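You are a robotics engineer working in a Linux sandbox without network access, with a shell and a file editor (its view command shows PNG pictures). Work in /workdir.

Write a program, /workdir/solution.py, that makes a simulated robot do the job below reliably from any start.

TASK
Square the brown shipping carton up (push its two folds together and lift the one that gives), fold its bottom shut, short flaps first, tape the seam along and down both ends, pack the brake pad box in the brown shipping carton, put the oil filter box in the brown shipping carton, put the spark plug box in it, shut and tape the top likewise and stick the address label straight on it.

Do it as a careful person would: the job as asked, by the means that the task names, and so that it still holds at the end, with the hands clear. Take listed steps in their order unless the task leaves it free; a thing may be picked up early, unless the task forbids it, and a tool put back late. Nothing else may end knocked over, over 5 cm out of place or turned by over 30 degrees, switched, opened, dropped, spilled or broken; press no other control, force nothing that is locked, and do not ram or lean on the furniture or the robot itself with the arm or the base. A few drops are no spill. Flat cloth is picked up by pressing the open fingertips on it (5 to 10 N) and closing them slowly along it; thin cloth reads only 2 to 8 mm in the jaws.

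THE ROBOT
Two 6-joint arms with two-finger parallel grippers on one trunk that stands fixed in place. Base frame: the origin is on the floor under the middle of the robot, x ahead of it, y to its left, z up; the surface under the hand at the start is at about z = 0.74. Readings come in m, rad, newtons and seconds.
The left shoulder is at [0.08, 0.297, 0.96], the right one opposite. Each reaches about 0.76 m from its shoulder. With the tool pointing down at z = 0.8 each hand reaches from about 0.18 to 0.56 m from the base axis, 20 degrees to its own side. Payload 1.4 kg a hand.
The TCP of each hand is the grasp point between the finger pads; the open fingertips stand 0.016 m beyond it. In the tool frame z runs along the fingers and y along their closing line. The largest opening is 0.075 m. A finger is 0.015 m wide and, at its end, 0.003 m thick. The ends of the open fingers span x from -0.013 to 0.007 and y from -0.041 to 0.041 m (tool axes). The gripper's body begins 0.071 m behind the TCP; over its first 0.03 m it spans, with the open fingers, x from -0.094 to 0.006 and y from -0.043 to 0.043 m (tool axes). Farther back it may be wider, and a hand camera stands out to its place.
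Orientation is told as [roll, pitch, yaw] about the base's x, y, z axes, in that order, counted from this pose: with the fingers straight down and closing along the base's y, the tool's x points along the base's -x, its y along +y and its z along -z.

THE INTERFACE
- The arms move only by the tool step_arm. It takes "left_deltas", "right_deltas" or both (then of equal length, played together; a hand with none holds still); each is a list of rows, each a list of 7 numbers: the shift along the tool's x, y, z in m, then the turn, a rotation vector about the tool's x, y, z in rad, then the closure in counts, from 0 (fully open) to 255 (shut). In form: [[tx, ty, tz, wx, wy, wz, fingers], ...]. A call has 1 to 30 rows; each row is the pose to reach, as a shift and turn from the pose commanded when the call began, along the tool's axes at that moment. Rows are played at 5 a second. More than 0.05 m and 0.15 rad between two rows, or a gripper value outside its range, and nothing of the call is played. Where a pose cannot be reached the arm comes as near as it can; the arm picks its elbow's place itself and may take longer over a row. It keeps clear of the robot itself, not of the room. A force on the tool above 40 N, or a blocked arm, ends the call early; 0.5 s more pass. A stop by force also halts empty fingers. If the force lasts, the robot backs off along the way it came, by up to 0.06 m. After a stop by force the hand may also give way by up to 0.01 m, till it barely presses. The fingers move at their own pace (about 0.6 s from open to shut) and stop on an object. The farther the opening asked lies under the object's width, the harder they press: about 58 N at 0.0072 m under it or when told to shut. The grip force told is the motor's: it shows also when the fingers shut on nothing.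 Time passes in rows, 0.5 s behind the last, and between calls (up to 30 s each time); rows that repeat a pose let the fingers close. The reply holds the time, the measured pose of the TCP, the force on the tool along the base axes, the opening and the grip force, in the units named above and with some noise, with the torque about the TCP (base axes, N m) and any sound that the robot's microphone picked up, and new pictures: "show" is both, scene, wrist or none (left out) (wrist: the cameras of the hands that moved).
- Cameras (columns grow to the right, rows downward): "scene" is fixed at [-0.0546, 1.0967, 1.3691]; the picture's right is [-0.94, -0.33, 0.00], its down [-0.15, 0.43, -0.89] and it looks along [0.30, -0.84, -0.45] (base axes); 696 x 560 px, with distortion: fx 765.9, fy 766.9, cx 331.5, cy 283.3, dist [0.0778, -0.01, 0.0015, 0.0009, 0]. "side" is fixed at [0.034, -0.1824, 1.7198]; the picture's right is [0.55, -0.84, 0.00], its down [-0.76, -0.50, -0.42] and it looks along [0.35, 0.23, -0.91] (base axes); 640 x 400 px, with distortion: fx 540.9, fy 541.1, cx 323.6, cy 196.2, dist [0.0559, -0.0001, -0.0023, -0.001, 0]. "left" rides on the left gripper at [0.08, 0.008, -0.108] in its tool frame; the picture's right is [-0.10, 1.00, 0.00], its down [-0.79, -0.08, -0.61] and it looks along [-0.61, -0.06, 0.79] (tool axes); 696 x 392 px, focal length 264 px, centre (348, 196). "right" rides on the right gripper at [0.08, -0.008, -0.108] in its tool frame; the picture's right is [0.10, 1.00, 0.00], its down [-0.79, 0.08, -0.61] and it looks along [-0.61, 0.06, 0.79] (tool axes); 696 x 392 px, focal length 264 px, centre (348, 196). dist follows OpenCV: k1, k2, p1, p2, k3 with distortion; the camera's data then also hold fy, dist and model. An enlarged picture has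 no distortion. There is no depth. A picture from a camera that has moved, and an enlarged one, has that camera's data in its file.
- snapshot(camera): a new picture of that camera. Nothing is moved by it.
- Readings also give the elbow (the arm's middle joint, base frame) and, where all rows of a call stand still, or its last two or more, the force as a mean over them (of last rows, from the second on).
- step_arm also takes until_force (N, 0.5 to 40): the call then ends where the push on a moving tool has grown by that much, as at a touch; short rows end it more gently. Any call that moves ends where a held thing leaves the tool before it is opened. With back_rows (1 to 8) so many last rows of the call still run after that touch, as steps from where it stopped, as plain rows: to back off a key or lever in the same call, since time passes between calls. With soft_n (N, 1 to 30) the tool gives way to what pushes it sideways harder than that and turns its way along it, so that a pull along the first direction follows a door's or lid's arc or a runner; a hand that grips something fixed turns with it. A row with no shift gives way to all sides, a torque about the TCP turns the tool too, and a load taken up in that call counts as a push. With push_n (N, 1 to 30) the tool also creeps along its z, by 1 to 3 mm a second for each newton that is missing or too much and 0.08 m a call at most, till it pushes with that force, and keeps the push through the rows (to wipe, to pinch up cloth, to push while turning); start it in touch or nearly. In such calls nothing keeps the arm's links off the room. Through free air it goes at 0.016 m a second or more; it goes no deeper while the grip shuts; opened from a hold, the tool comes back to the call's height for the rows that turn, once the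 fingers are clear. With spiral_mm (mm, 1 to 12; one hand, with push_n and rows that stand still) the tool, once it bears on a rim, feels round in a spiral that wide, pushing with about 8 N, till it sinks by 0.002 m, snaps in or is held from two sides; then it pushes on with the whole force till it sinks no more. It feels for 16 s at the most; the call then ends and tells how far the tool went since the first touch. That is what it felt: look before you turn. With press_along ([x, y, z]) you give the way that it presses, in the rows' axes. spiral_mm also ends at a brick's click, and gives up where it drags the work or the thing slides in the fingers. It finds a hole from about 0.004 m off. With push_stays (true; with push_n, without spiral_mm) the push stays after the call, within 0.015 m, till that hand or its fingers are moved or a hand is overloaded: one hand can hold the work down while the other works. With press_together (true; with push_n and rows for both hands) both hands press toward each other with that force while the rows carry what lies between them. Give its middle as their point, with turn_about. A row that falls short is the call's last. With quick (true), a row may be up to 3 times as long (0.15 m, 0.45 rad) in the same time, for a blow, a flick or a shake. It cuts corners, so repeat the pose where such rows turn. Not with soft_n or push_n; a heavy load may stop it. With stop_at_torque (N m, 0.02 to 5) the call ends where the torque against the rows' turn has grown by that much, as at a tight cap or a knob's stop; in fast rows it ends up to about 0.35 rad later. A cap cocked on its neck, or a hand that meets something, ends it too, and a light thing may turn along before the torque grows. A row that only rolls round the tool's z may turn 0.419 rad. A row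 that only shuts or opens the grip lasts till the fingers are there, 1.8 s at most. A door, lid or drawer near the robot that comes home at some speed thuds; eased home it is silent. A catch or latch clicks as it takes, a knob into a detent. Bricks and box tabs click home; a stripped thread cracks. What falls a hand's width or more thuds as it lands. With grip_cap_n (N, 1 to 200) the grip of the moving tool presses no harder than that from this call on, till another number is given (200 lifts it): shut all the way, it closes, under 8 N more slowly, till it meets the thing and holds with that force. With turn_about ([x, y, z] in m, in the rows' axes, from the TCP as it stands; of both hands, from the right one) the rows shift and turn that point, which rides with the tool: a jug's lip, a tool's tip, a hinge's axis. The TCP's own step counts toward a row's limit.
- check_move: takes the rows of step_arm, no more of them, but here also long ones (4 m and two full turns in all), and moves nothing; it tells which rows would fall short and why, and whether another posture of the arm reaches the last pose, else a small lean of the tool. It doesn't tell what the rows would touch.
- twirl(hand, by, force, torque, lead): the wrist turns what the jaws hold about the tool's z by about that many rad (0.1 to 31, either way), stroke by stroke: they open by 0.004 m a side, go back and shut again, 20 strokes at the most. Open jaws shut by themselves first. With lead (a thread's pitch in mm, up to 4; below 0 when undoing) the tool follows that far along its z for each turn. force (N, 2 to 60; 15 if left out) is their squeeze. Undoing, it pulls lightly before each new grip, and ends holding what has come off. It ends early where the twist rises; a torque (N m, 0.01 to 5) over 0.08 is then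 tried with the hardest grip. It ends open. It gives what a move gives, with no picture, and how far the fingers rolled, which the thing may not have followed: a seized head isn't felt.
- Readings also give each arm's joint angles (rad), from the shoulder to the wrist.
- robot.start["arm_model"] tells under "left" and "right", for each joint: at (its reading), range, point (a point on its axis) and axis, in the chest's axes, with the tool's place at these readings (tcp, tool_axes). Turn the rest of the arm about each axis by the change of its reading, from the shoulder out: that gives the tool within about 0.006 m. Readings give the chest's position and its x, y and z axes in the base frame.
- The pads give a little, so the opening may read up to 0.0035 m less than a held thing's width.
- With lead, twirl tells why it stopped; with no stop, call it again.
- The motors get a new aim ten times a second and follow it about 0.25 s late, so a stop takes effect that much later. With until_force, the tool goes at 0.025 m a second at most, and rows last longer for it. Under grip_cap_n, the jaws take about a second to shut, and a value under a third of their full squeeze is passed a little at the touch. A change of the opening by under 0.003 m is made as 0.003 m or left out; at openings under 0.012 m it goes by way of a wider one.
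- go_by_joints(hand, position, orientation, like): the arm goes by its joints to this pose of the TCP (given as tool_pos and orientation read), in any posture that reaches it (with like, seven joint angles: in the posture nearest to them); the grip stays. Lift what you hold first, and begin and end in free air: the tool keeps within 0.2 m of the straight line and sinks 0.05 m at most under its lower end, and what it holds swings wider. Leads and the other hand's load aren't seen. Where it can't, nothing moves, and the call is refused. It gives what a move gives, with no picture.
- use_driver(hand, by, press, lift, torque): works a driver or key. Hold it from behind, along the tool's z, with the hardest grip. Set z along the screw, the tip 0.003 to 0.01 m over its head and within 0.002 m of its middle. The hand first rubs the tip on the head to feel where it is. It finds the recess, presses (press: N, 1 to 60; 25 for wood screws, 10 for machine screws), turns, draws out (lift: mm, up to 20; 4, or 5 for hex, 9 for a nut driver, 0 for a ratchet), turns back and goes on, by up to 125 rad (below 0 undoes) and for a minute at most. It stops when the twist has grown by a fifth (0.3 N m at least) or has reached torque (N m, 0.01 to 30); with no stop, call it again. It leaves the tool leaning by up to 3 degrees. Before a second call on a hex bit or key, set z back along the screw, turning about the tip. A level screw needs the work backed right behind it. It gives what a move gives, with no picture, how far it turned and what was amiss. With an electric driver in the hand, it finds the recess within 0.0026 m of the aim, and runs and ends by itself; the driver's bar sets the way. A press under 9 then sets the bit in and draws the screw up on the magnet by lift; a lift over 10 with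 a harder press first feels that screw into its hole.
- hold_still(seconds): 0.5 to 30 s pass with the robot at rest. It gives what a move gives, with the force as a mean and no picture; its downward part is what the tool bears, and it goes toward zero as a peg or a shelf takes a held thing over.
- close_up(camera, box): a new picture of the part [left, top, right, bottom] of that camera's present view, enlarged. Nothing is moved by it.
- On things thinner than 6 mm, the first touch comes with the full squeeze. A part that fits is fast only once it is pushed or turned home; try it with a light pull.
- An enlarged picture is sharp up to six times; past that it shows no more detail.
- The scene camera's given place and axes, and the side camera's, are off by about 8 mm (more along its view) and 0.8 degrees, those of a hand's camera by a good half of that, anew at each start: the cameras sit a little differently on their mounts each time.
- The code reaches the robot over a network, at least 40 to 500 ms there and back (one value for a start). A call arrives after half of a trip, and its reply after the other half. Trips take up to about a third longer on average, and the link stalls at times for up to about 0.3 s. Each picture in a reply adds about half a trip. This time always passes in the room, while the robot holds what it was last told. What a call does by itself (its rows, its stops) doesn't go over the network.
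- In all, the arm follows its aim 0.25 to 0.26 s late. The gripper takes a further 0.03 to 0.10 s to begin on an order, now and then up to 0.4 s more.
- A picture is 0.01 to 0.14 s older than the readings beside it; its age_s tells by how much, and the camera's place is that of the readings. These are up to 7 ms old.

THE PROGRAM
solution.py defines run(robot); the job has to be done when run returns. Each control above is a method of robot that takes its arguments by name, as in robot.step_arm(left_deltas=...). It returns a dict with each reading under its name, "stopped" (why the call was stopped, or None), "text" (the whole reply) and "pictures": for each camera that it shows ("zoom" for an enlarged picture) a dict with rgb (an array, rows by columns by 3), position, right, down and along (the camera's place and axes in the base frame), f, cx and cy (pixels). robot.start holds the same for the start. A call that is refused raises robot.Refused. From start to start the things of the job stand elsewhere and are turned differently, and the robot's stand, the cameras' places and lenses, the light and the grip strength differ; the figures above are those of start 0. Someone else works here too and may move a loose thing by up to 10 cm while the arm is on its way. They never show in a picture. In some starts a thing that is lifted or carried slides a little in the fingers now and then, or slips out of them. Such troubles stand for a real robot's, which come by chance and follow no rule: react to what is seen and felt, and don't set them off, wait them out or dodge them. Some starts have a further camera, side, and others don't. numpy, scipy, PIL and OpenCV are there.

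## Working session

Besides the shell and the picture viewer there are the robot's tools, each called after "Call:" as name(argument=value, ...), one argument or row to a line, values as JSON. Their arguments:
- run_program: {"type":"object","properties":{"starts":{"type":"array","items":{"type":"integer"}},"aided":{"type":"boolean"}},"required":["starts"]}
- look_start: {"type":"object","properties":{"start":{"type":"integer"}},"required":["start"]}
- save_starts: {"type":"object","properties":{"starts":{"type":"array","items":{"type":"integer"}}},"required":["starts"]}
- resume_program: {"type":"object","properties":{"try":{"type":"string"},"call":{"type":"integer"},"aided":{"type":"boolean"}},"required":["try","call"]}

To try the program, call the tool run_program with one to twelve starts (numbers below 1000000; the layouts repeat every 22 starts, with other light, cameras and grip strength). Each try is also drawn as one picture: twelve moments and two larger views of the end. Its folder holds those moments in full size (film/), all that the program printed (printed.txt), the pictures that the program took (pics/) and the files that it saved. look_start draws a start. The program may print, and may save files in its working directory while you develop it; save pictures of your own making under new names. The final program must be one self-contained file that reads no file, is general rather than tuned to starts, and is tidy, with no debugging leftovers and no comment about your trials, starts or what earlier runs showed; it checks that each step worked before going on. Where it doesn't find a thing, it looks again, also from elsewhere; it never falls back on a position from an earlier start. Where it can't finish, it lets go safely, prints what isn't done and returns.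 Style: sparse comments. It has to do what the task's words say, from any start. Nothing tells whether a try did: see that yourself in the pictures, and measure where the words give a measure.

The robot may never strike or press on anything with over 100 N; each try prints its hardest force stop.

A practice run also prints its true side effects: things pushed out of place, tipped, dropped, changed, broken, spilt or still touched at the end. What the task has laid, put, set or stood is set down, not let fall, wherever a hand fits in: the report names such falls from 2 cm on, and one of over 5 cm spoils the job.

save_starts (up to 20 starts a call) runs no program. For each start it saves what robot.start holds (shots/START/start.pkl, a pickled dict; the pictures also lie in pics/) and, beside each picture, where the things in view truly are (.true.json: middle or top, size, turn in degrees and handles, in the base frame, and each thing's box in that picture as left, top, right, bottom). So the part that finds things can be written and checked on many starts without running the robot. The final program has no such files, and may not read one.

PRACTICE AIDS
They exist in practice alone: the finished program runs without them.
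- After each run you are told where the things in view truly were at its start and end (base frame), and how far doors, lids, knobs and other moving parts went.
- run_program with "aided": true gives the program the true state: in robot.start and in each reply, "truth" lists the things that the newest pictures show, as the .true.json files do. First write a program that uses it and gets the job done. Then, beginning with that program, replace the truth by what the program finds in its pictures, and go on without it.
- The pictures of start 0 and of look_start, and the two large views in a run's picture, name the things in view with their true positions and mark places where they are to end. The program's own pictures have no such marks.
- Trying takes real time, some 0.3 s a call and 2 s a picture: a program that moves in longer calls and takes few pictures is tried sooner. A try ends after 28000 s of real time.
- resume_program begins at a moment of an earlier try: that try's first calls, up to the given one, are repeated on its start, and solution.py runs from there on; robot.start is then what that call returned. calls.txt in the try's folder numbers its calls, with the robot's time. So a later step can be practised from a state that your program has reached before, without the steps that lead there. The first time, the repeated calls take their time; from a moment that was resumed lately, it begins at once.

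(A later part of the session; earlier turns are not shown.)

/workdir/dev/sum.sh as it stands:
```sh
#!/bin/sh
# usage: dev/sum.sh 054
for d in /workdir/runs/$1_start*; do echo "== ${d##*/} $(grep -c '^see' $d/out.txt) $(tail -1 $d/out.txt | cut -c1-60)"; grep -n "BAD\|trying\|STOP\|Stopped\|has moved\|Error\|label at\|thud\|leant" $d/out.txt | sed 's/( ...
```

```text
truly, at the end (base frame, m): brown shipping carton middle [0.465, 0.021, 0.792], turned -92.0 degrees; address label middle [0.358, 0.026, 0.845], turned -2.0 degrees; brown shipping carton left wall middle [0.392, 0.127, 0.792], turned to 87.4 degrees (shut 90.0, open 0.0); brown shipping carton left top flap middle [0.392, 0.089, 0.839], turned to 90.0 degrees (shut 90.0, open 0.0); red tape gun middle [0.521, -0.51, 0.769], turned 14.0 degrees; brown shipping carton back top flap middle [0.349, 0.018, 0.843], turned to 90.3 degrees (shut 90.0, open 0.0); brown shipping carton right wall middle [0.384, -0.087, 0.792], turned to 87.4 degrees (shut 90.0, open 0.0); brown shipping carton front top flap middle [0.427, 0.022, 0.843], turned to 90.2 degrees (shut 90.0, open 0.0); brown shipping carton right top flap middle [0.384, -0.048, 0.839], turned to 90.0 degrees (shut 90.0, open 0.0); brown shipping carton back wall middle [0.311, 0.02, 0.792], turned to 92.6 degrees (shut 90.0, open 0.0); label feeder middle [0.636, -0.298, 0.777], turned -77.0 degrees; brown shipping carton back bottom flap middle [0.349, 0.018, 0.742], turned to 90.0 degrees (shut 90.0, open 0.0); brown shipping carton front bottom flap middle [0.427, 0.022, 0.742], turned to 90.0 degrees (shut 90.0, open 0.0)
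truly, parts that move: brown shipping carton left bottom flap turns from 90 (shut) to 0 (open) degrees: 0 at the start, 0 to 152.5 on the way, 89.7 at the end; brown shipping carton front bottom flap turns from 90 (shut) to 0 (open) degrees: 0 at the start, -0.2 to 90.3 on the way, 90 at the end; brown shipping carton left wall turns from 90 (shut) to 0 (open) degrees: 2 at the start, 2 to 135 on the way, 87.4 at the end; brown shipping carton left top flap turns from 90 (shut) to 0 (open) degrees: 0 at the start, -57.6 to 146.3 on the way, 90 at the end; brown shipping carton back bottom flap turns from 90 (shut) to 0 (open) degrees: 0 at the start, -0.1 to 90.3 on the way, 90 at the end; brown shipping carton front top flap turns from 90 (shut) to 0 (open) degrees: 0 at the start, -8.3 to 90.3 on the way, 90.2 at the end; brown shipping carton back wall turns from 90 (shut) to 0 (open) degrees: 178 at the start, 45 to 178 on the way, 92.6 at the end; brown shipping carton back top flap turns from 90 (shut) to 0 (open) degrees: 0 at the start, -0.4 to 90.3 on the way, 90.3 at the end
[('37_stick', 820)] The carton is packed, taped and labelled.

start 41: the program ran to its end; ended at 1205 s after 860 calls; force stops 1, the hardest at 40 N; side effects: none; picture: runs/067_start41/film.png
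truly, at the start (base frame, m): brown shipping carton middle [0.499, -0.122, 0.742], turned -70.0 degrees; brake pad box middle [0.48, 0.065, 0.754], turned 175.0 degrees; brown shipping carton inside top [0.457, -0.137, 0.818], turned -70.0 degrees; oil filter box middle [0.694, 0.119, 0.761], turned -124.0 degrees; spark plug box middle [0.532, 0.154, 0.752], turned 86.0 degrees; address label middle [0.568, -0.441, 0.815], turned -114.0 degrees; brown shipping carton front bottom flap middle [0.416, -0.152, 0.742], turned to 0.0 degrees (shut 90.0, open 0.0); brown shipping carton left bottom flap middle [0.409, -0.123, 0.748], turned to 0.0 degrees (shut 90.0, open 0.0); brown shipping carton back bottom flap middle [0.467, -0.293, 0.751], turned to 0.0 degrees (shut 90.0, open 0.0); brown shipping carton right bottom flap middle [0.481, -0.32, 0.744], turned to -0.0 degrees (shut 90.0, open 0.0); brown shipping carton left wall middle [0.489, -0.094, 0.748], turned to 2.0 degrees (shut 90.0, open 0.0); brown shipping carton back wall middle [0.55, -0.263, 0.751], turned to 178.0 degrees (shut 90.0, open 0.0); brown shipping carton right wall middle [0.561, -0.291, 0.744], turned to 2.0 degrees (shut 90.0, open 0.0); brown shipping carton left top flap middle [0.569, -0.065, 0.748], turned to 0.0 degrees (shut 90.0, open 0.0); brown shipping carton front top flap middle [0.583, -0.092, 0.742], turned to 0.0 degrees (shut 90.0, open 0.0); brown shipping carton back top flap middle [0.634, -0.233, 0.751], turned to 0.0 degrees (shut 90.0, open 0.0)
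truly, at the end (base frame, m): brown shipping carton middle [0.505, 0.02, 0.792], turned -92.0 degrees; address label middle [0.402, 0.024, 0.845], turned -1.0 degrees; brown shipping carton left wall middle [0.431, 0.126, 0.792], turned to 87.6 degrees (shut 90.0, open 0.0); brown shipping carton left top flap middle [0.432, 0.088, 0.839], turned to 90.0 degrees (shut 90.0, open 0.0); label feeder middle [0.591, -0.452, 0.777], turned -114.0 degrees; brown shipping carton back top flap middle [0.389, 0.017, 0.843], turned to 90.3 degrees (shut 90.0, open 0.0); brown shipping carton right wall middle [0.425, -0.088, 0.792], turned to 87.6 degrees (shut 90.0, open 0.0); brown shipping carton right top flap middle [0.425, -0.05, 0.839], turned to 90.0 degrees (shut 90.0, open 0.0); brown shipping carton back wall middle [0.351, 0.018, 0.792], turned to 92.4 degrees (shut 90.0, open 0.0); red tape gun middle [0.508, -0.639, 0.769], turned -3.0 degrees; brown shipping carton front top flap middle [0.467, 0.021, 0.843], turned to 90.2 degrees (shut 90.0, open 0.0); brown shipping carton back bottom flap middle [0.389, 0.017, 0.742], turned to 90.0 degrees (shut 90.0, open 0.0)
truly, parts that move: brown shipping carton front bottom flap turns from 90 (shut) to 0 (open) degrees: 0 at the start, 0 to 90.3 on the way, 90 at the end; brown shipping carton left bottom flap turns from 90 (shut) to 0 (open) degrees: 0 at the start, 0 to 156.1 on the way, 89.7 at the end; brown shipping carton back bottom flap turns from 90 (shut) to 0 (open) degrees: 0 at the start, 0 to 90.4 on the way, 90 at the end; brown shipping carton right bottom flap turns from 90 (shut) to 0 (open) degrees: -0 at the start, -0 to 149.8 on the way, 89.7 at the end; brown shipping carton left wall turns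 from 90 (shut) to 0 (open) degrees: 2 at the start, 2 to 135 on the way, 87.6 at the end; brown shipping carton back wall turns from 90 (shut) to 0 (open) degrees: 178 at the start, 45 to 178 on the way, 92.4 at the end; brown shipping carton right wall turns from 90 (shut) to 0 (open) degrees: 2 at the start, 2 to 135 on the way, 87.6 at the end; brown shipping carton left top flap turns from 90 (shut) to 0 (open) degrees: 0 at the start, -50.2 to 146.3 on the way, 90 at the end
[('37_stick', 860)] The carton is packed, taped and labelled.

start 31: the program ran to its end; ended at 1059 s after 741 calls; force stops 0; side effects: none; picture: runs/067_start31/film.png
truly, at the start (base frame, m): brown shipping carton middle [0.376, -0.032, 0.742], turned -92.0 degrees; brake pad box middle [0.375, 0.159, 0.754], turned 140.0 degrees; brown shipping carton inside top [0.332, -0.031, 0.818], turned -92.0 degrees; oil filter box middle [0.536, 0.102, 0.761], turned 113.0 degrees; spark plug box middle [0.498, 0.316, 0.752], turned 149.0 degrees; address label middle [0.501, -0.386, 0.815], turned -91.0 degrees; brown shipping carton back wall middle [0.371, -0.182, 0.751], turned to 178.0 degrees (shut 90.0, open 0.0); brown shipping carton back bottom flap middle [0.282, -0.179, 0.751], turned to 0.0 degrees (shut 90.0, open 0.0); brown shipping carton back top flap middle [0.46, -0.185, 0.751], turned to 0.0 degrees (shut 90.0, open 0.0); brown shipping carton left bottom flap middle [0.293, 0.001, 0.748], turned to 0.0 degrees (shut 90.0, open 0.0); brown shipping carton left wall middle [0.377, -0.002, 0.748], turned to 2.0 degrees (shut 90.0, open 0.0); brown shipping carton front bottom flap middle [0.288, -0.029, 0.742], turned to 0.0 degrees (shut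 90.0, open 0.0); brown shipping carton front top flap middle [0.465, -0.035, 0.742], turned to 0.0 degrees (shut 90.0, open 0.0); brown shipping carton left top flap middle [0.462, -0.005, 0.748], turned to 0.0 degrees (shut 90.0, open 0.0); label feeder middle [0.527, -0.387, 0.777], turned -91.0 degrees; red tape gun middle [0.447, -0.532, 0.769], turned 1.0 degrees
truly, at the end (base frame, m): brown shipping carton middle [0.464, 0.019, 0.792], turned -92.0 degrees; brake pad box middle [0.361, 0.072, 0.761], turned 86.0 degrees; brown shipping carton inside top [0.387, 0.022, 0.748], turned -92.0 degrees; oil filter box middle [0.424, 0.006, 0.767], turned -93.0 degrees; spark plug box middle [0.361, -0.033, 0.76], turned 88.0 degrees; address label middle [0.363, 0.026, 0.845], turned -2.0 degrees; red tape gun middle [0.444, -0.534, 0.769], turned 0.0 degrees; label feeder middle [0.527, -0.387, 0.777], turned -91.0 degrees; brown shipping carton left wall middle [0.39, 0.126, 0.792], turned to 87.7 degrees (shut 90.0, open 0.0); brown shipping carton left top flap middle [0.391, 0.088, 0.839], turned to 90.0 degrees (shut 90.0, open 0.0); brown shipping carton back top flap middle [0.348, 0.017, 0.843], turned to 90.3 degrees (shut 90.0, open 0.0); brown shipping carton left bottom flap middle [0.391, 0.088, 0.745], turned to 89.7 degrees (shut 90.0, open 0.0); brown shipping carton right wall middle [0.383, -0.088, 0.792], turned to 87.7 degrees (shut 90.0, open 0.0); brown shipping carton right top flap middle [0.383, -0.05, 0.839], turned to 90.0 degrees (shut 90.0, open 0.0); brown shipping carton front top flap middle [0.425, 0.021, 0.843], turned to 90.2 degrees (shut 90.0, open 0.0); brown shipping carton back wall middle [0.31, 0.019, 0.792], turned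 to 92.3 degrees (shut 90.0, open 0.0)
truly, parts that move: brown shipping carton back wall turns from 90 (shut) to 0 (open) degrees: 178 at the start, 45 to 178 on the way, 92.3 at the end; brown shipping carton back bottom flap turns from 90 (shut) to 0 (open) degrees: 0 at the start, 0 to 90.3 on the way, 90 at the end; brown shipping carton back top flap turns from 90 (shut) to 0 (open) degrees: 0 at the start, 0 to 90.3 on the way, 90.3 at the end; brown shipping carton left bottom flap turns from 90 (shut) to 0 (open) degrees: 0 at the start, 0 to 153.3 on the way, 89.7 at the end; brown shipping carton left wall turns from 90 (shut) to 0 (open) degrees: 2 at the start, 2 to 135 on the way, 87.7 at the end; brown shipping carton front bottom flap turns from 90 (shut) to 0 (open) degrees: 0 at the start, 0 to 90.3 on the way, 90 at the end; brown shipping carton front top flap turns from 90 (shut) to 0 (open) degrees: 0 at the start, -8.8 to 90.3 on the way, 90.2 at the end; brown shipping carton left top flap turns from 90 (shut) to 0 (open) degrees: 0 at the start, -49.4 to 146.3 on the way, 90 at the end
[('37_stick', 741)] The carton is packed, taped and labelled.

start 49: the program ran to its end; ended at 1290 s after 889 calls; force stops 0; side effects: none; picture: runs/067_start49/film.png
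truly, at the start (base frame, m): brown shipping carton middle [0.378, 0.035, 0.742], turned -83.0 degrees; brake pad box middle [0.407, 0.219, 0.754], turned 141.0 degrees; brown shipping carton inside top [0.334, 0.029, 0.818], turned -83.0 degrees; oil filter box middle [0.606, 0.286, 0.761], turned 99.0 degrees; spark plug box middle [0.267, 0.338, 0.752], turned 69.0 degrees; address label middle [0.509, -0.316, 0.815], turned -98.0 degrees; brown shipping carton back bottom flap middle [0.309, -0.125, 0.751], turned to 0.0 degrees (shut 90.0, open 0.0); brown shipping carton front bottom flap middle [0.29, 0.023, 0.742], turned to 0.0 degrees (shut 90.0, open 0.0); brown shipping carton left bottom flap middle [0.29, 0.054, 0.748], turned to 0.0 degrees (shut 90.0, open 0.0); brown shipping carton back wall middle [0.397, -0.114, 0.751], turned to 178.0 degrees (shut 90.0, open 0.0); brown shipping carton left wall middle [0.374, 0.065, 0.748], turned to 2.0 degrees (shut 90.0, open 0.0); brown shipping carton back top flap middle [0.485, -0.102, 0.751], turned to 0.0 degrees (shut 90.0, open 0.0); brown shipping carton front top flap middle [0.466, 0.046, 0.742], turned to 0.0 degrees (shut 90.0, open 0.0); brown shipping carton left top flap middle [0.458, 0.076, 0.748], turned to 0.0 degrees (shut 90.0, open 0.0); leaflet middle [0.653, -0.007, 0.873], turned -87.0 degrees; label feeder middle [0.534, -0.319, 0.777], turned -98.0 degrees
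truly, at the end (base frame, m): brown shipping carton middle [0.466, 0.021, 0.792], turned -92.0 degrees; address label middle [0.36, 0.025, 0.845], turned 0.0 degrees; red tape gun middle [0.416, -0.487, 0.769], turned -3.0 degrees; brown shipping carton left wall middle [0.392, 0.127, 0.792], turned to 87.6 degrees (shut 90.0, open 0.0); brown shipping carton left top flap middle [0.392, 0.089, 0.839], turned to 90.0 degrees (shut 90.0, open 0.0); label feeder middle [0.534, -0.319, 0.777], turned -98.0 degrees; brown shipping carton back top flap middle [0.35, 0.018, 0.843], turned to 90.3 degrees (shut 90.0, open 0.0); brown shipping carton right wall middle [0.385, -0.087, 0.792], turned to 87.6 degrees (shut 90.0, open 0.0); brown shipping carton right top flap middle [0.385, -0.048, 0.839], turned to 90.0 degrees (shut 90.0, open 0.0); brown shipping carton front top flap middle [0.427, 0.022, 0.843], turned to 90.2 degrees (shut 90.0, open 0.0); brown shipping carton back wall middle [0.312, 0.02, 0.792], turned to 92.4 degrees (shut 90.0, open 0.0)
truly, parts that move: brown shipping carton back bottom flap turns from 90 (shut) to 0 (open) degrees: 0 at the start, 0 to 90.3 on the way, 90 at the end; brown shipping carton front bottom flap turns from 90 (shut) to 0 (open) degrees: 0 at the start, 0 to 90.3 on the way, 90 at the end; brown shipping carton left bottom flap turns from 90 (shut) to 0 (open) degrees: 0 at the start, 0 to 152.6 on the way, 89.7 at the end; brown shipping carton back wall turns from 90 (shut) to 0 (open) degrees: 178 at the start, 45 to 178 on the way, 92.4 at the end; brown shipping carton left wall turns from 90 (shut) to 0 (open) degrees: 2 at the start, 2 to 135 on the way, 87.6 at the end; brown shipping carton back top flap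 turns from 90 (shut) to 0 (open) degrees: 0 at the start, 0 to 90.3 on the way, 90.3 at the end; brown shipping carton front top flap turns from 90 (shut) to 0 (open) degrees: 0 at the start, -7.4 to 90.3 on the way, 90.2 at the end; brown shipping carton left top flap turns from 90 (shut) to 0 (open) degrees: 0 at the start, -44.7 to 146.3 on the way, 90 at the end
[('39_stick', 889)] The carton is packed, taped and labelled.

start 36: the program ran to its end; ended at 1089 s after 811 calls; force stops 1, the hardest at 95 N; side effects: none; picture: runs/067_start36/film.png
truly, at the start (base frame, m): brown shipping carton middle [0.303, -0.039, 0.742], turned -87.0 degrees; brake pad box middle [0.304, 0.163, 0.754], turned 123.0 degrees; brown shipping carton inside top [0.259, -0.041, 0.818], turned -87.0 degrees; oil filter box middle [0.45, 0.183, 0.761], turned -128.0 degrees; spark plug box middle [0.322, 0.319, 0.752], turned -81.0 degrees; address label middle [0.386, -0.36, 0.815], turned -107.0 degrees; brown shipping carton front bottom flap middle [0.215, -0.043, 0.742], turned to 0.0 degrees (shut 90.0, open 0.0); brown shipping carton left bottom flap middle [0.217, -0.013, 0.748], turned to 0.0 degrees (shut 90.0, open 0.0); brown shipping carton left wall middle [0.302, -0.009, 0.748], turned to 2.0 degrees (shut 90.0, open 0.0); brown shipping carton back bottom flap middle [0.222, -0.193, 0.751], turned to 0.0 degrees (shut 90.0, open 0.0); brown shipping carton back wall middle [0.311, -0.188, 0.751], turned to 178.0 degrees (shut 90.0, open 0.0); brown shipping carton left top flap middle [0.387, -0.004, 0.748], turned to 0.0 degrees (shut 90.0, open 0.0); brown shipping carton front top flap middle [0.392, -0.034, 0.742], turned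 to 0.0 degrees (shut 90.0, open 0.0); brown shipping carton back top flap middle [0.4, -0.184, 0.751], turned to 0.0 degrees (shut 90.0, open 0.0); label feeder middle [0.411, -0.368, 0.777], turned -107.0 degrees; leaflet middle [0.656, -0.208, 0.873], turned -94.0 degrees
truly, at the end (base frame, m): brown shipping carton middle [0.464, 0.019, 0.792], turned -91.0 degrees; brake pad box middle [0.36, 0.071, 0.761], turned 88.0 degrees; brown shipping carton inside top [0.387, 0.021, 0.748], turned -91.0 degrees; oil filter box middle [0.421, 0.008, 0.766], turned 89.0 degrees; spark plug box middle [0.355, -0.033, 0.76], turned 89.0 degrees; address label middle [0.36, 0.019, 0.845], turned -1.0 degrees; label feeder middle [0.411, -0.368, 0.777], turned -107.0 degrees; red tape gun middle [0.412, -0.543, 0.769], turned -5.0 degrees; brown shipping carton left wall middle [0.389, 0.125, 0.792], turned to 87.8 degrees (shut 90.0, open 0.0); brown shipping carton left top flap middle [0.39, 0.086, 0.839], turned to 90.0 degrees (shut 90.0, open 0.0); brown shipping carton back top flap middle [0.348, 0.016, 0.843], turned to 90.3 degrees (shut 90.0, open 0.0); brown shipping carton right wall middle [0.384, -0.089, 0.792], turned to 87.8 degrees (shut 90.0, open 0.0); brown shipping carton left bottom flap middle [0.39, 0.086, 0.745], turned to 89.7 degrees (shut 90.0, open 0.0); brown shipping carton right top flap middle [0.384, -0.051, 0.839], turned to 90.0 degrees (shut 90.0, open 0.0); brown shipping carton front top flap middle [0.425, 0.02, 0.843], turned to 90.2 degrees (shut 90.0, open 0.0); brown shipping carton back wall middle [0.31, 0.017, 0.792], turned to 92.2 degrees (shut 90.0, open 0.0)
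truly, parts that move: brown shipping carton front bottom flap turns from 90 (shut) to 0 (open) degrees: 0 at the start, 0 to 90.3 on the way, 90 at the end; brown shipping carton left bottom flap turns from 90 (shut) to 0 (open) degrees: 0 at the start, 0 to 153.5 on the way, 89.7 at the end; brown shipping carton left wall turns from 90 (shut) to 0 (open) degrees: 2 at the start, 2 to 135 on the way, 87.8 at the end; brown shipping carton back bottom flap turns from 90 (shut) to 0 (open) degrees: 0 at the start, 0 to 90.3 on the way, 90 at the end; brown shipping carton back wall turns from 90 (shut) to 0 (open) degrees: 178 at the start, 45 to 178 on the way, 92.2 at the end; brown shipping carton left top flap turns from 90 (shut) to 0 (open) degrees: 0 at the start, -50.9 to 146.2 on the way, 90 at the end; brown shipping carton front top flap turns from 90 (shut) to 0 (open) degrees: 0 at the start, -6.8 to 90.3 on the way, 90.2 at the end; brown shipping carton back top flap turns from 90 (shut) to 0 (open) degrees: 0 at the start, -2.4 to 90.3 on the way, 90.3 at the end
[('37_stick', 811)] The carton is packed, taped and labelled.

start 28: the program ran to its end; ended at 1191 s after 849 calls; force stops 0; side effects: none; picture: runs/067_start28/film.png
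truly, at the start (base frame, m): brown shipping carton middle [0.489, -0.065, 0.742], turned -60.0 degrees; brake pad box middle [0.539, 0.133, 0.754], turned -6.0 degrees; brown shipping carton inside top [0.451, -0.088, 0.818], turned -60.0 degrees; oil filter box middle [0.556, 0.274, 0.761], turned 97.0 degrees; spark plug box middle [0.425, 0.194, 0.752], turned 113.0 degrees; address label middle [0.695, -0.322, 0.815], turned -84.0 degrees; brown shipping carton left bottom flap middle [0.401, -0.082, 0.748], turned to 0.0 degrees (shut 90.0, open 0.0); brown shipping carton front bottom flap middle [0.413, -0.11, 0.742], turned to 0.0 degrees (shut 90.0, open 0.0); brown shipping carton left wall middle [0.474, -0.039, 0.748], turned to 2.0 degrees (shut 90.0, open 0.0); brown shipping carton back bottom flap middle [0.489, -0.239, 0.751], turned to 0.0 degrees (shut 90.0, open 0.0); brown shipping carton right bottom flap middle [0.507, -0.263, 0.744], turned to -0.0 degrees (shut 90.0, open 0.0); brown shipping carton back wall middle [0.565, -0.194, 0.751], turned to 178.0 degrees (shut 90.0, open 0.0); brown shipping carton left top flap middle [0.547, 0.004, 0.748], turned to 0.0 degrees (shut 90.0, open 0.0); brown shipping carton front top flap middle [0.566, -0.02, 0.742], turned to 0.0 degrees (shut 90.0, open 0.0); brown shipping carton right wall middle [0.581, -0.22, 0.744], turned to 2.0 degrees (shut 90.0, open 0.0); brown shipping carton back top flap middle [0.642, -0.149, 0.751], turned to 0.0 degrees (shut 90.0, open 0.0)
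truly, at the end (base frame, m): brown shipping carton middle [0.539, 0.017, 0.792], turned -93.0 degrees; brake pad box middle [0.437, 0.071, 0.761], turned -94.0 degrees; brown shipping carton inside top [0.463, 0.02, 0.748], turned -93.0 degrees; oil filter box middle [0.494, 0.012, 0.766], turned -94.0 degrees; spark plug box middle [0.432, -0.032, 0.76], turned 87.0 degrees; address label middle [0.44, 0.02, 0.846], turned -3.0 degrees; brown shipping carton left wall middle [0.467, 0.124, 0.792], turned to 87.6 degrees (shut 90.0, open 0.0); brown shipping carton left top flap middle [0.467, 0.086, 0.839], turned to 90.0 degrees (shut 90.0, open 0.0); brown shipping carton back top flap middle [0.424, 0.016, 0.843], turned to 90.3 degrees (shut 90.0, open 0.0); brown shipping carton right wall middle [0.457, -0.089, 0.792], turned to 87.6 degrees (shut 90.0, open 0.0); brown shipping carton back wall middle [0.385, 0.018, 0.792], turned to 92.4 degrees (shut 90.0, open 0.0); brown shipping carton left bottom flap middle [0.467, 0.086, 0.745], turned to 89.7 degrees (shut 90.0, open 0.0); brown shipping carton right top flap middle [0.458, -0.051, 0.839], turned to 90.0 degrees (shut 90.0, open 0.0); red tape gun middle [0.602, -0.505, 0.769], turned -2.0 degrees; brown shipping carton front top flap middle [0.501, 0.019, 0.843], turned to 90.2 degrees (shut 90.0, open 0.0); brown shipping carton back bottom flap middle [0.424, 0.016, 0.742], turned to 90.0 degrees (shut 90.0, open 0.0)
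truly, parts that move: brown shipping carton left bottom flap turns from 90 (shut) to 0 (open) degrees: 0 at the start, 0 to 155.9 on the way, 89.7 at the end; brown shipping carton front bottom flap turns from 90 (shut) to 0 (open) degrees: 0 at the start, 0 to 90.3 on the way, 90 at the end; brown shipping carton left wall turns from 90 (shut) to 0 (open) degrees: 2 at the start, 2 to 135 on the way, 87.6 at the end; brown shipping carton back bottom flap turns from 90 (shut) to 0 (open) degrees: 0 at the start, 0 to 90.3 on the way, 90 at the end; brown shipping carton right bottom flap turns from 90 (shut) to 0 (open) degrees: -0 at the start, -0 to 147.3 on the way, 89.7 at the end; brown shipping carton back wall turns from 90 (shut) to 0 (open) degrees: 178 at the start, 45 to 178 on the way, 92.4 at the end; brown shipping carton left top flap turns from 90 (shut) to 0 (open) degrees: 0 at the start, -44 to 146.3 on the way, 90 at the end; brown shipping carton front top flap turns from 90 (shut) to 0 (open) degrees: 0 at the start, -9.4 to 90.3 on the way, 90.2 at the end
[('39_stick', 849)] The carton is packed, taped and labelled.

start 44: the program ran to its end; ended at 1079 s after 840 calls; force stops 0; side effects: none; picture: runs/067_start44/film.png
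truly, at the start (base frame, m): brown shipping carton middle [0.347, 0.117, 0.742], turned -102.0 degrees; brake pad box middle [0.38, 0.291, 0.754], turned 161.0 degrees; brown shipping carton inside top [0.303, 0.127, 0.818], turned -102.0 degrees; oil filter box middle [0.512, 0.064, 0.761], turned 162.0 degrees; spark plug box middle [0.313, 0.41, 0.752], turned -6.0 degrees; address label middle [0.369, -0.284, 0.815], turned -101.0 degrees; brown shipping carton back wall middle [0.315, -0.029, 0.751], turned to 178.0 degrees (shut 90.0, open 0.0); brown shipping carton back bottom flap middle [0.228, -0.01, 0.751], turned to 0.0 degrees (shut 90.0, open 0.0); brown shipping carton back top flap middle [0.402, -0.048, 0.751], turned to 0.0 degrees (shut 90.0, open 0.0); brown shipping carton front bottom flap middle [0.26, 0.136, 0.742], turned to 0.0 degrees (shut 90.0, open 0.0); brown shipping carton left bottom flap middle [0.27, 0.165, 0.748], turned to 0.0 degrees (shut 90.0, open 0.0); brown shipping carton left wall middle [0.353, 0.147, 0.748], turned to 2.0 degrees (shut 90.0, open 0.0); brown shipping carton front top flap middle [0.434, 0.098, 0.742], turned to 0.0 degrees (shut 90.0, open 0.0); brown shipping carton left top flap middle [0.436, 0.129, 0.748], turned to 0.0 degrees (shut 90.0, open 0.0); label feeder middle [0.395, -0.289, 0.777], turned -101.0 degrees; leaflet middle [0.686, -0.041, 0.873], turned -89.0 degrees
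truly, at the end (base frame, m): brown shipping carton middle [0.468, 0.015, 0.792], turned -94.0 degrees; address label middle [0.368, 0.022, 0.845], turned -4.0 degrees; label feeder middle [0.395, -0.289, 0.777], turned -101.0 degrees; red tape gun middle [0.433, -0.47, 0.769], turned 1.0 degrees; brown shipping carton left wall middle [0.398, 0.124, 0.792], turned to 87.7 degrees (shut 90.0, open 0.0); brown shipping carton left top flap middle [0.397, 0.086, 0.839], turned to 90.0 degrees (shut 90.0, open 0.0); brown shipping carton back top flap middle [0.353, 0.017, 0.843], turned to 90.3 degrees (shut 90.0, open 0.0); brown shipping carton right wall middle [0.384, -0.089, 0.792], turned to 87.7 degrees (shut 90.0, open 0.0); brown shipping carton right top flap middle [0.386, -0.051, 0.839], turned to 90.0 degrees (shut 90.0, open 0.0); brown shipping carton front top flap middle [0.43, 0.018, 0.843], turned to 90.2 degrees (shut 90.0, open 0.0); brown shipping carton back wall middle [0.315, 0.019, 0.792], turned to 92.3 degrees (shut 90.0, open 0.0)
truly, parts that move: brown shipping carton back wall turns from 90 (shut) to 0 (open) degrees: 178 at the start, 45 to 178 on the way, 92.3 at the end; brown shipping carton back bottom flap turns from 90 (shut) to 0 (open) degrees: 0 at the start, -1.5 to 90.3 on the way, 90 at the end; brown shipping carton back top flap turns from 90 (shut) to 0 (open) degrees: 0 at the start, -0.1 to 90.3 on the way, 90.3 at the end; brown shipping carton front bottom flap turns from 90 (shut) to 0 (open) degrees: 0 at the start, -1.5 to 90.3 on the way, 90 at the end; brown shipping carton left bottom flap turns from 90 (shut) to 0 (open) degrees: 0 at the start, 0 to 152.1 on the way, 89.7 at the end; brown shipping carton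 left wall turns from 90 (shut) to 0 (open) degrees: 2 at the start, 2 to 135 on the way, 87.7 at the end; brown shipping carton front top flap turns from 90 (shut) to 0 (open) degrees: 0 at the start, -9.6 to 90.3 on the way, 90.2 at the end; brown shipping carton left top flap turns from 90 (shut) to 0 (open) degrees: 0 at the start, -49.8 to 146.2 on the way, 90 at the end
[('37_stick', 840)] The carton is packed, taped and labelled.
```

```bash
cd /workdir; cp -r src dev/src_067; ls runs | tail -15; grep -n STOP runs/067_start36/out.txt; sh dev/sum.sh 067 | head -80
```

```text
066_start67
066_start69
066_start76
067_start26
067_start28
067_start31
067_start36
067_start4
067_start40
067_start41
067_start44
067_start47
067_start49
067_start60
067_start82
336:  STOP 714 stopped in row 1 (right hand): the force on the tool passed its limit at 95 N (the reading
== 067_start26 73 The carton is packed, taped and labelled.
30:trying to bring the goods to hand: the jaws missed the spark plug box
355:label at [-0.027   0.0029  0.    ] [0.114 0.072] 0.0
== 067_start28 80 The carton is packed, taped and labelled.
24:BAD 3 #50 spark plug box 0.40 0 0 0 1s
25:  STOP 54 stopped in row 3 (left hand): the held thing left the tool; the commanded pose is now the 
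26:trying to bring the goods to hand: stopped in row 3 (left hand): the held thing left the tool; the commanded pose is now the me
70:trying to square the carton: the fingers have slipped off the fold
119:BAD 28 #290 carton 0.65 -1 -1 0 0 0 -1 0 0 0 0 0 6 12 2s
124:BAD 29 #297 carton 0.84 -1 1 -1 1 0 -1 -1 0 0 0 0 6 12 2s
132:BAD 30 #313 carton 0.81 0 0 1 0 0 -1 -2 0 0 -1 0 6 9 2s
137:BAD 31 #319 carton 0.77 0 1 0 0 0 -1 -2 0 0 -1 0 6 9 2s
146:BAD 32 #335 carton 0.66 0 -1 1 0 0 -1 -2 0 0 -1 0 6 7 1s
151:BAD 34 #355 carton 0.60 0 -1 0 0 0 -1 -2 0 0 -1 0 6 7 1s
219:BAD 45 #465 carton 0.38 0 0 0 1 0 -1 0 0 0 0 0 0 0 4s
388:label at [-0.0333 -0.0044  0.    ] [0.114 0.072] 0.0
== 067_start31 69 The carton is packed, taped and labelled.
56:BAD 13 #149 carton 0.61 4 10 0 -6 0 0 0 0 0 0 0 0 0 4s
57:the carton has moved
60:BAD 14 #156 carton 0.56 2 9 0 -6 0 0 0 0 0 0 0 0 0 2s
351:label at [-0.0266  0.0049  0.    ] [0.075 0.111] 0.0
== 067_start36 72 The carton is packed, taped and labelled.
78:BAD 19 #203 carton 0.80 1 1 0 0 0 -2 0 0 0 0 0 -1 -7 2s
81:BAD 20 #208 carton 0.74 0 1 0 0 0 -2 0 0 0 0 0 -1 -7 1s
87:BAD 21 #219 carton 0.61 -1 0 0 -1 0 0 0 0 0 0 0 7 3 1s
92:BAD 22 #224 carton 0.69 0 0 0 0 0 -1 0 0 0 0 0 7 3 1s
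101:BAD 23 #240 carton 0.82 0 0 0 1 0 -2 -1 0 0 -1 -1 7 1 1s
106:BAD 24 #246 carton 0.82 0 0 -1 0 0 -2 -1 0 0 0 -1 7 1 1s
114:BAD 25 #262 carton 0.65 0 0 0 0 0 -2 0 0 0 0 -1 7 1 1s
119:BAD 27 #280 carton 0.80 1 0 0 0 0 -2 0 0 0 0 -1 7 1 1s
336:  STOP 714 stopped in row 1 (right hand): the force on the tool passed its limit at 95 N (the reading
337:trying to move the tape gun: stopped in row 1 (right hand): the force on the tool passed its limit at 95 N 
368:label at [-0.0275 -0.      0.    ] [0.114 0.075] 0.0
== 067_start4 74 The carton is packed, taped and labelled.
355:BAD 76 #863 feeder 0.30 2 2 0 1s
360:label at [-0.0272  0.0049  0.    ] [0.111 0.072] 0.0
== 067_start40 72 The carton is packed, taped and labelled.
350:label at [-0.0331  0.0048  0.    ] [0.111 0.072] 0.0
== 067_start41 76 The carton is packed, taped and labelled.
59:  STOP 200 stopped in row 5 (right hand): the force on the tool passed its limit at 40 N (the reading
60:trying to square the carton: stopped in row 5 (right hand): the force on the tool passed its limit at 40 N 
81:BAD 21 #245 carton 0.79 2 0 0 0 0 -1 0 0 0 0 0 -9 -12 3s
84:BAD 22 #251 carton 0.70 1 0 0 0 0 -1 0 0 0 0 0 -9 -12 2s
357:label at [-0.0282  0.0012  0.    ] [0.072 0.111] 0.0
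== 067_start44 67 The carton is packed, taped and labelled.
86:BAD 21 #239 carton 0.59 0 -1 0 1 0 -1 0 0 0 1 1 9 5 2s
91:BAD 22 #247 carton 0.85 -1 1 0 0 0 -1 -1 0 0 1 0 9 5 2s
100:BAD 23 #264 carton 0.85 -1 1 0 0 0 -1 -2 0 0 -1 0 8 4 2s
105:BAD 24 #271 carton 0.84 -1 1 -1 0 0 0 -2 0 0 1 0 8 4 2s
113:BAD 25 #287 carton 0.69 -2 0 0 0 0 -2 0 0 0 0 0 8 4 3s
118:BAD 27 #307 carton 0.75 -1 1 0 0 0 -2 0 0 0 0 0 8 4 1s
352:label at [-0.0256  0.0036  0.    ] [0.111 0.075] 0.0
== 067_start47 74 The carton is packed, taped and labelled.
58:trying to square the carton: the fingers have slipped off the fold
109:BAD 26 #272 carton 0.44 2 -2 0 1 0 -1 0 0 0 1 1 9 1 4s
114:BAD 27 #279 carton 0.83 0 0 -1 0 0 -1 0 0 0 1 -1 9 1 1s
123:BAD 28 #295 carton 0.90 0 1 0 0 0 -1 -2 0 0 -1 0 9 1 1s
128:BAD 29 #303 carton 0.88 0 1 -1 0 0 -1 -2 0 0 0 0 9 1 1s
136:BAD 30 #318 carton 0.66 0 0 0 0 0 -2 -1 0 0 0 0 7 1 1s
141:BAD 32 #337 carton 0.81 0 0 0 0 0 -2 -1 0 0 0 0 7 1 1s
236:trying to pack the oil filter box: the jaws missed the oil filter box
238:BAD 51 #517 oil filter box -0.01 80 -50 1 1s
241:BAD 52 #521 oil filter box -0.01 80 -50 1 1s
243:the oil filter box has moved
364:BAD 80 #774 carton 0.39 0 0 0 0 0 0 0 0 0 0 0 0 0 3s
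387:label at [-0.0302  0.0072  0.    ] [0.111 0.072] 0.0
== 067_start49 70 The carton is packed, taped and labelled.
28:BAD 6 #84 oil filter box 0.34 0 1 -1 1s
89:BAD 24 #263 carton 0.63 0 -1 0 0 0 0 0 0 0 0 0 8 9 3s
94:BAD 25 #270 carton 0.88 0 0 0 0 0 -1 0 0 0 0 1 8 9 2s
103:BAD 26 #289 carton 0.85 0 0 1 0 0 -1 -2 0 0 -1 1 8 8 3s
108:BAD 27 #296 carton 0.84 -1 -1 0 0 0 0 -2 0 0 2 1 8 8 2s
109:BAD 27 #296 spark plug box -0.01 1 0 0 1s
116:BAD 28 #311 carton 0.62 -1 -1 0 0 0 0 -2 0 0 0 1 8 8 2s
117:BAD 28 #311 spark plug box -0.01 1 0 0 1s
121:BAD 29 #319 carton 0.65 -1 -1 0 0 0 0 -2 0 0 -2 1 8 8 2s
122:BAD 29 #319 spark plug box -0.01 1 0 0 1s
127:BAD 30 #332 carton 0.56 -1 -1 0 0 0 0 0 0 0 0 1 8 8 2s
128:BAD 30 #332 spark plug box -0.01 1 0 0 1s
133:BAD 31 #341 spark plug box -0.01 1 0 0 1s
```

```bash
cd /workdir; wc -l src/*
```

```text
   128 src/a_geom.py
   219 src/b_arm.py
   296 src/c_motion.py
   105 src/d_things.py
   315 src/e_vision.py
    61 src/f_models.py
   235 src/g_eyes.py
   161 src/h_move.py
   219 src/i_fold.py
   200 src/j_tape.py
   128 src/k_pack.py
    98 src/l_label.py
   259 src/y_job.py
     4 src/z_run.py
  2428 total
```

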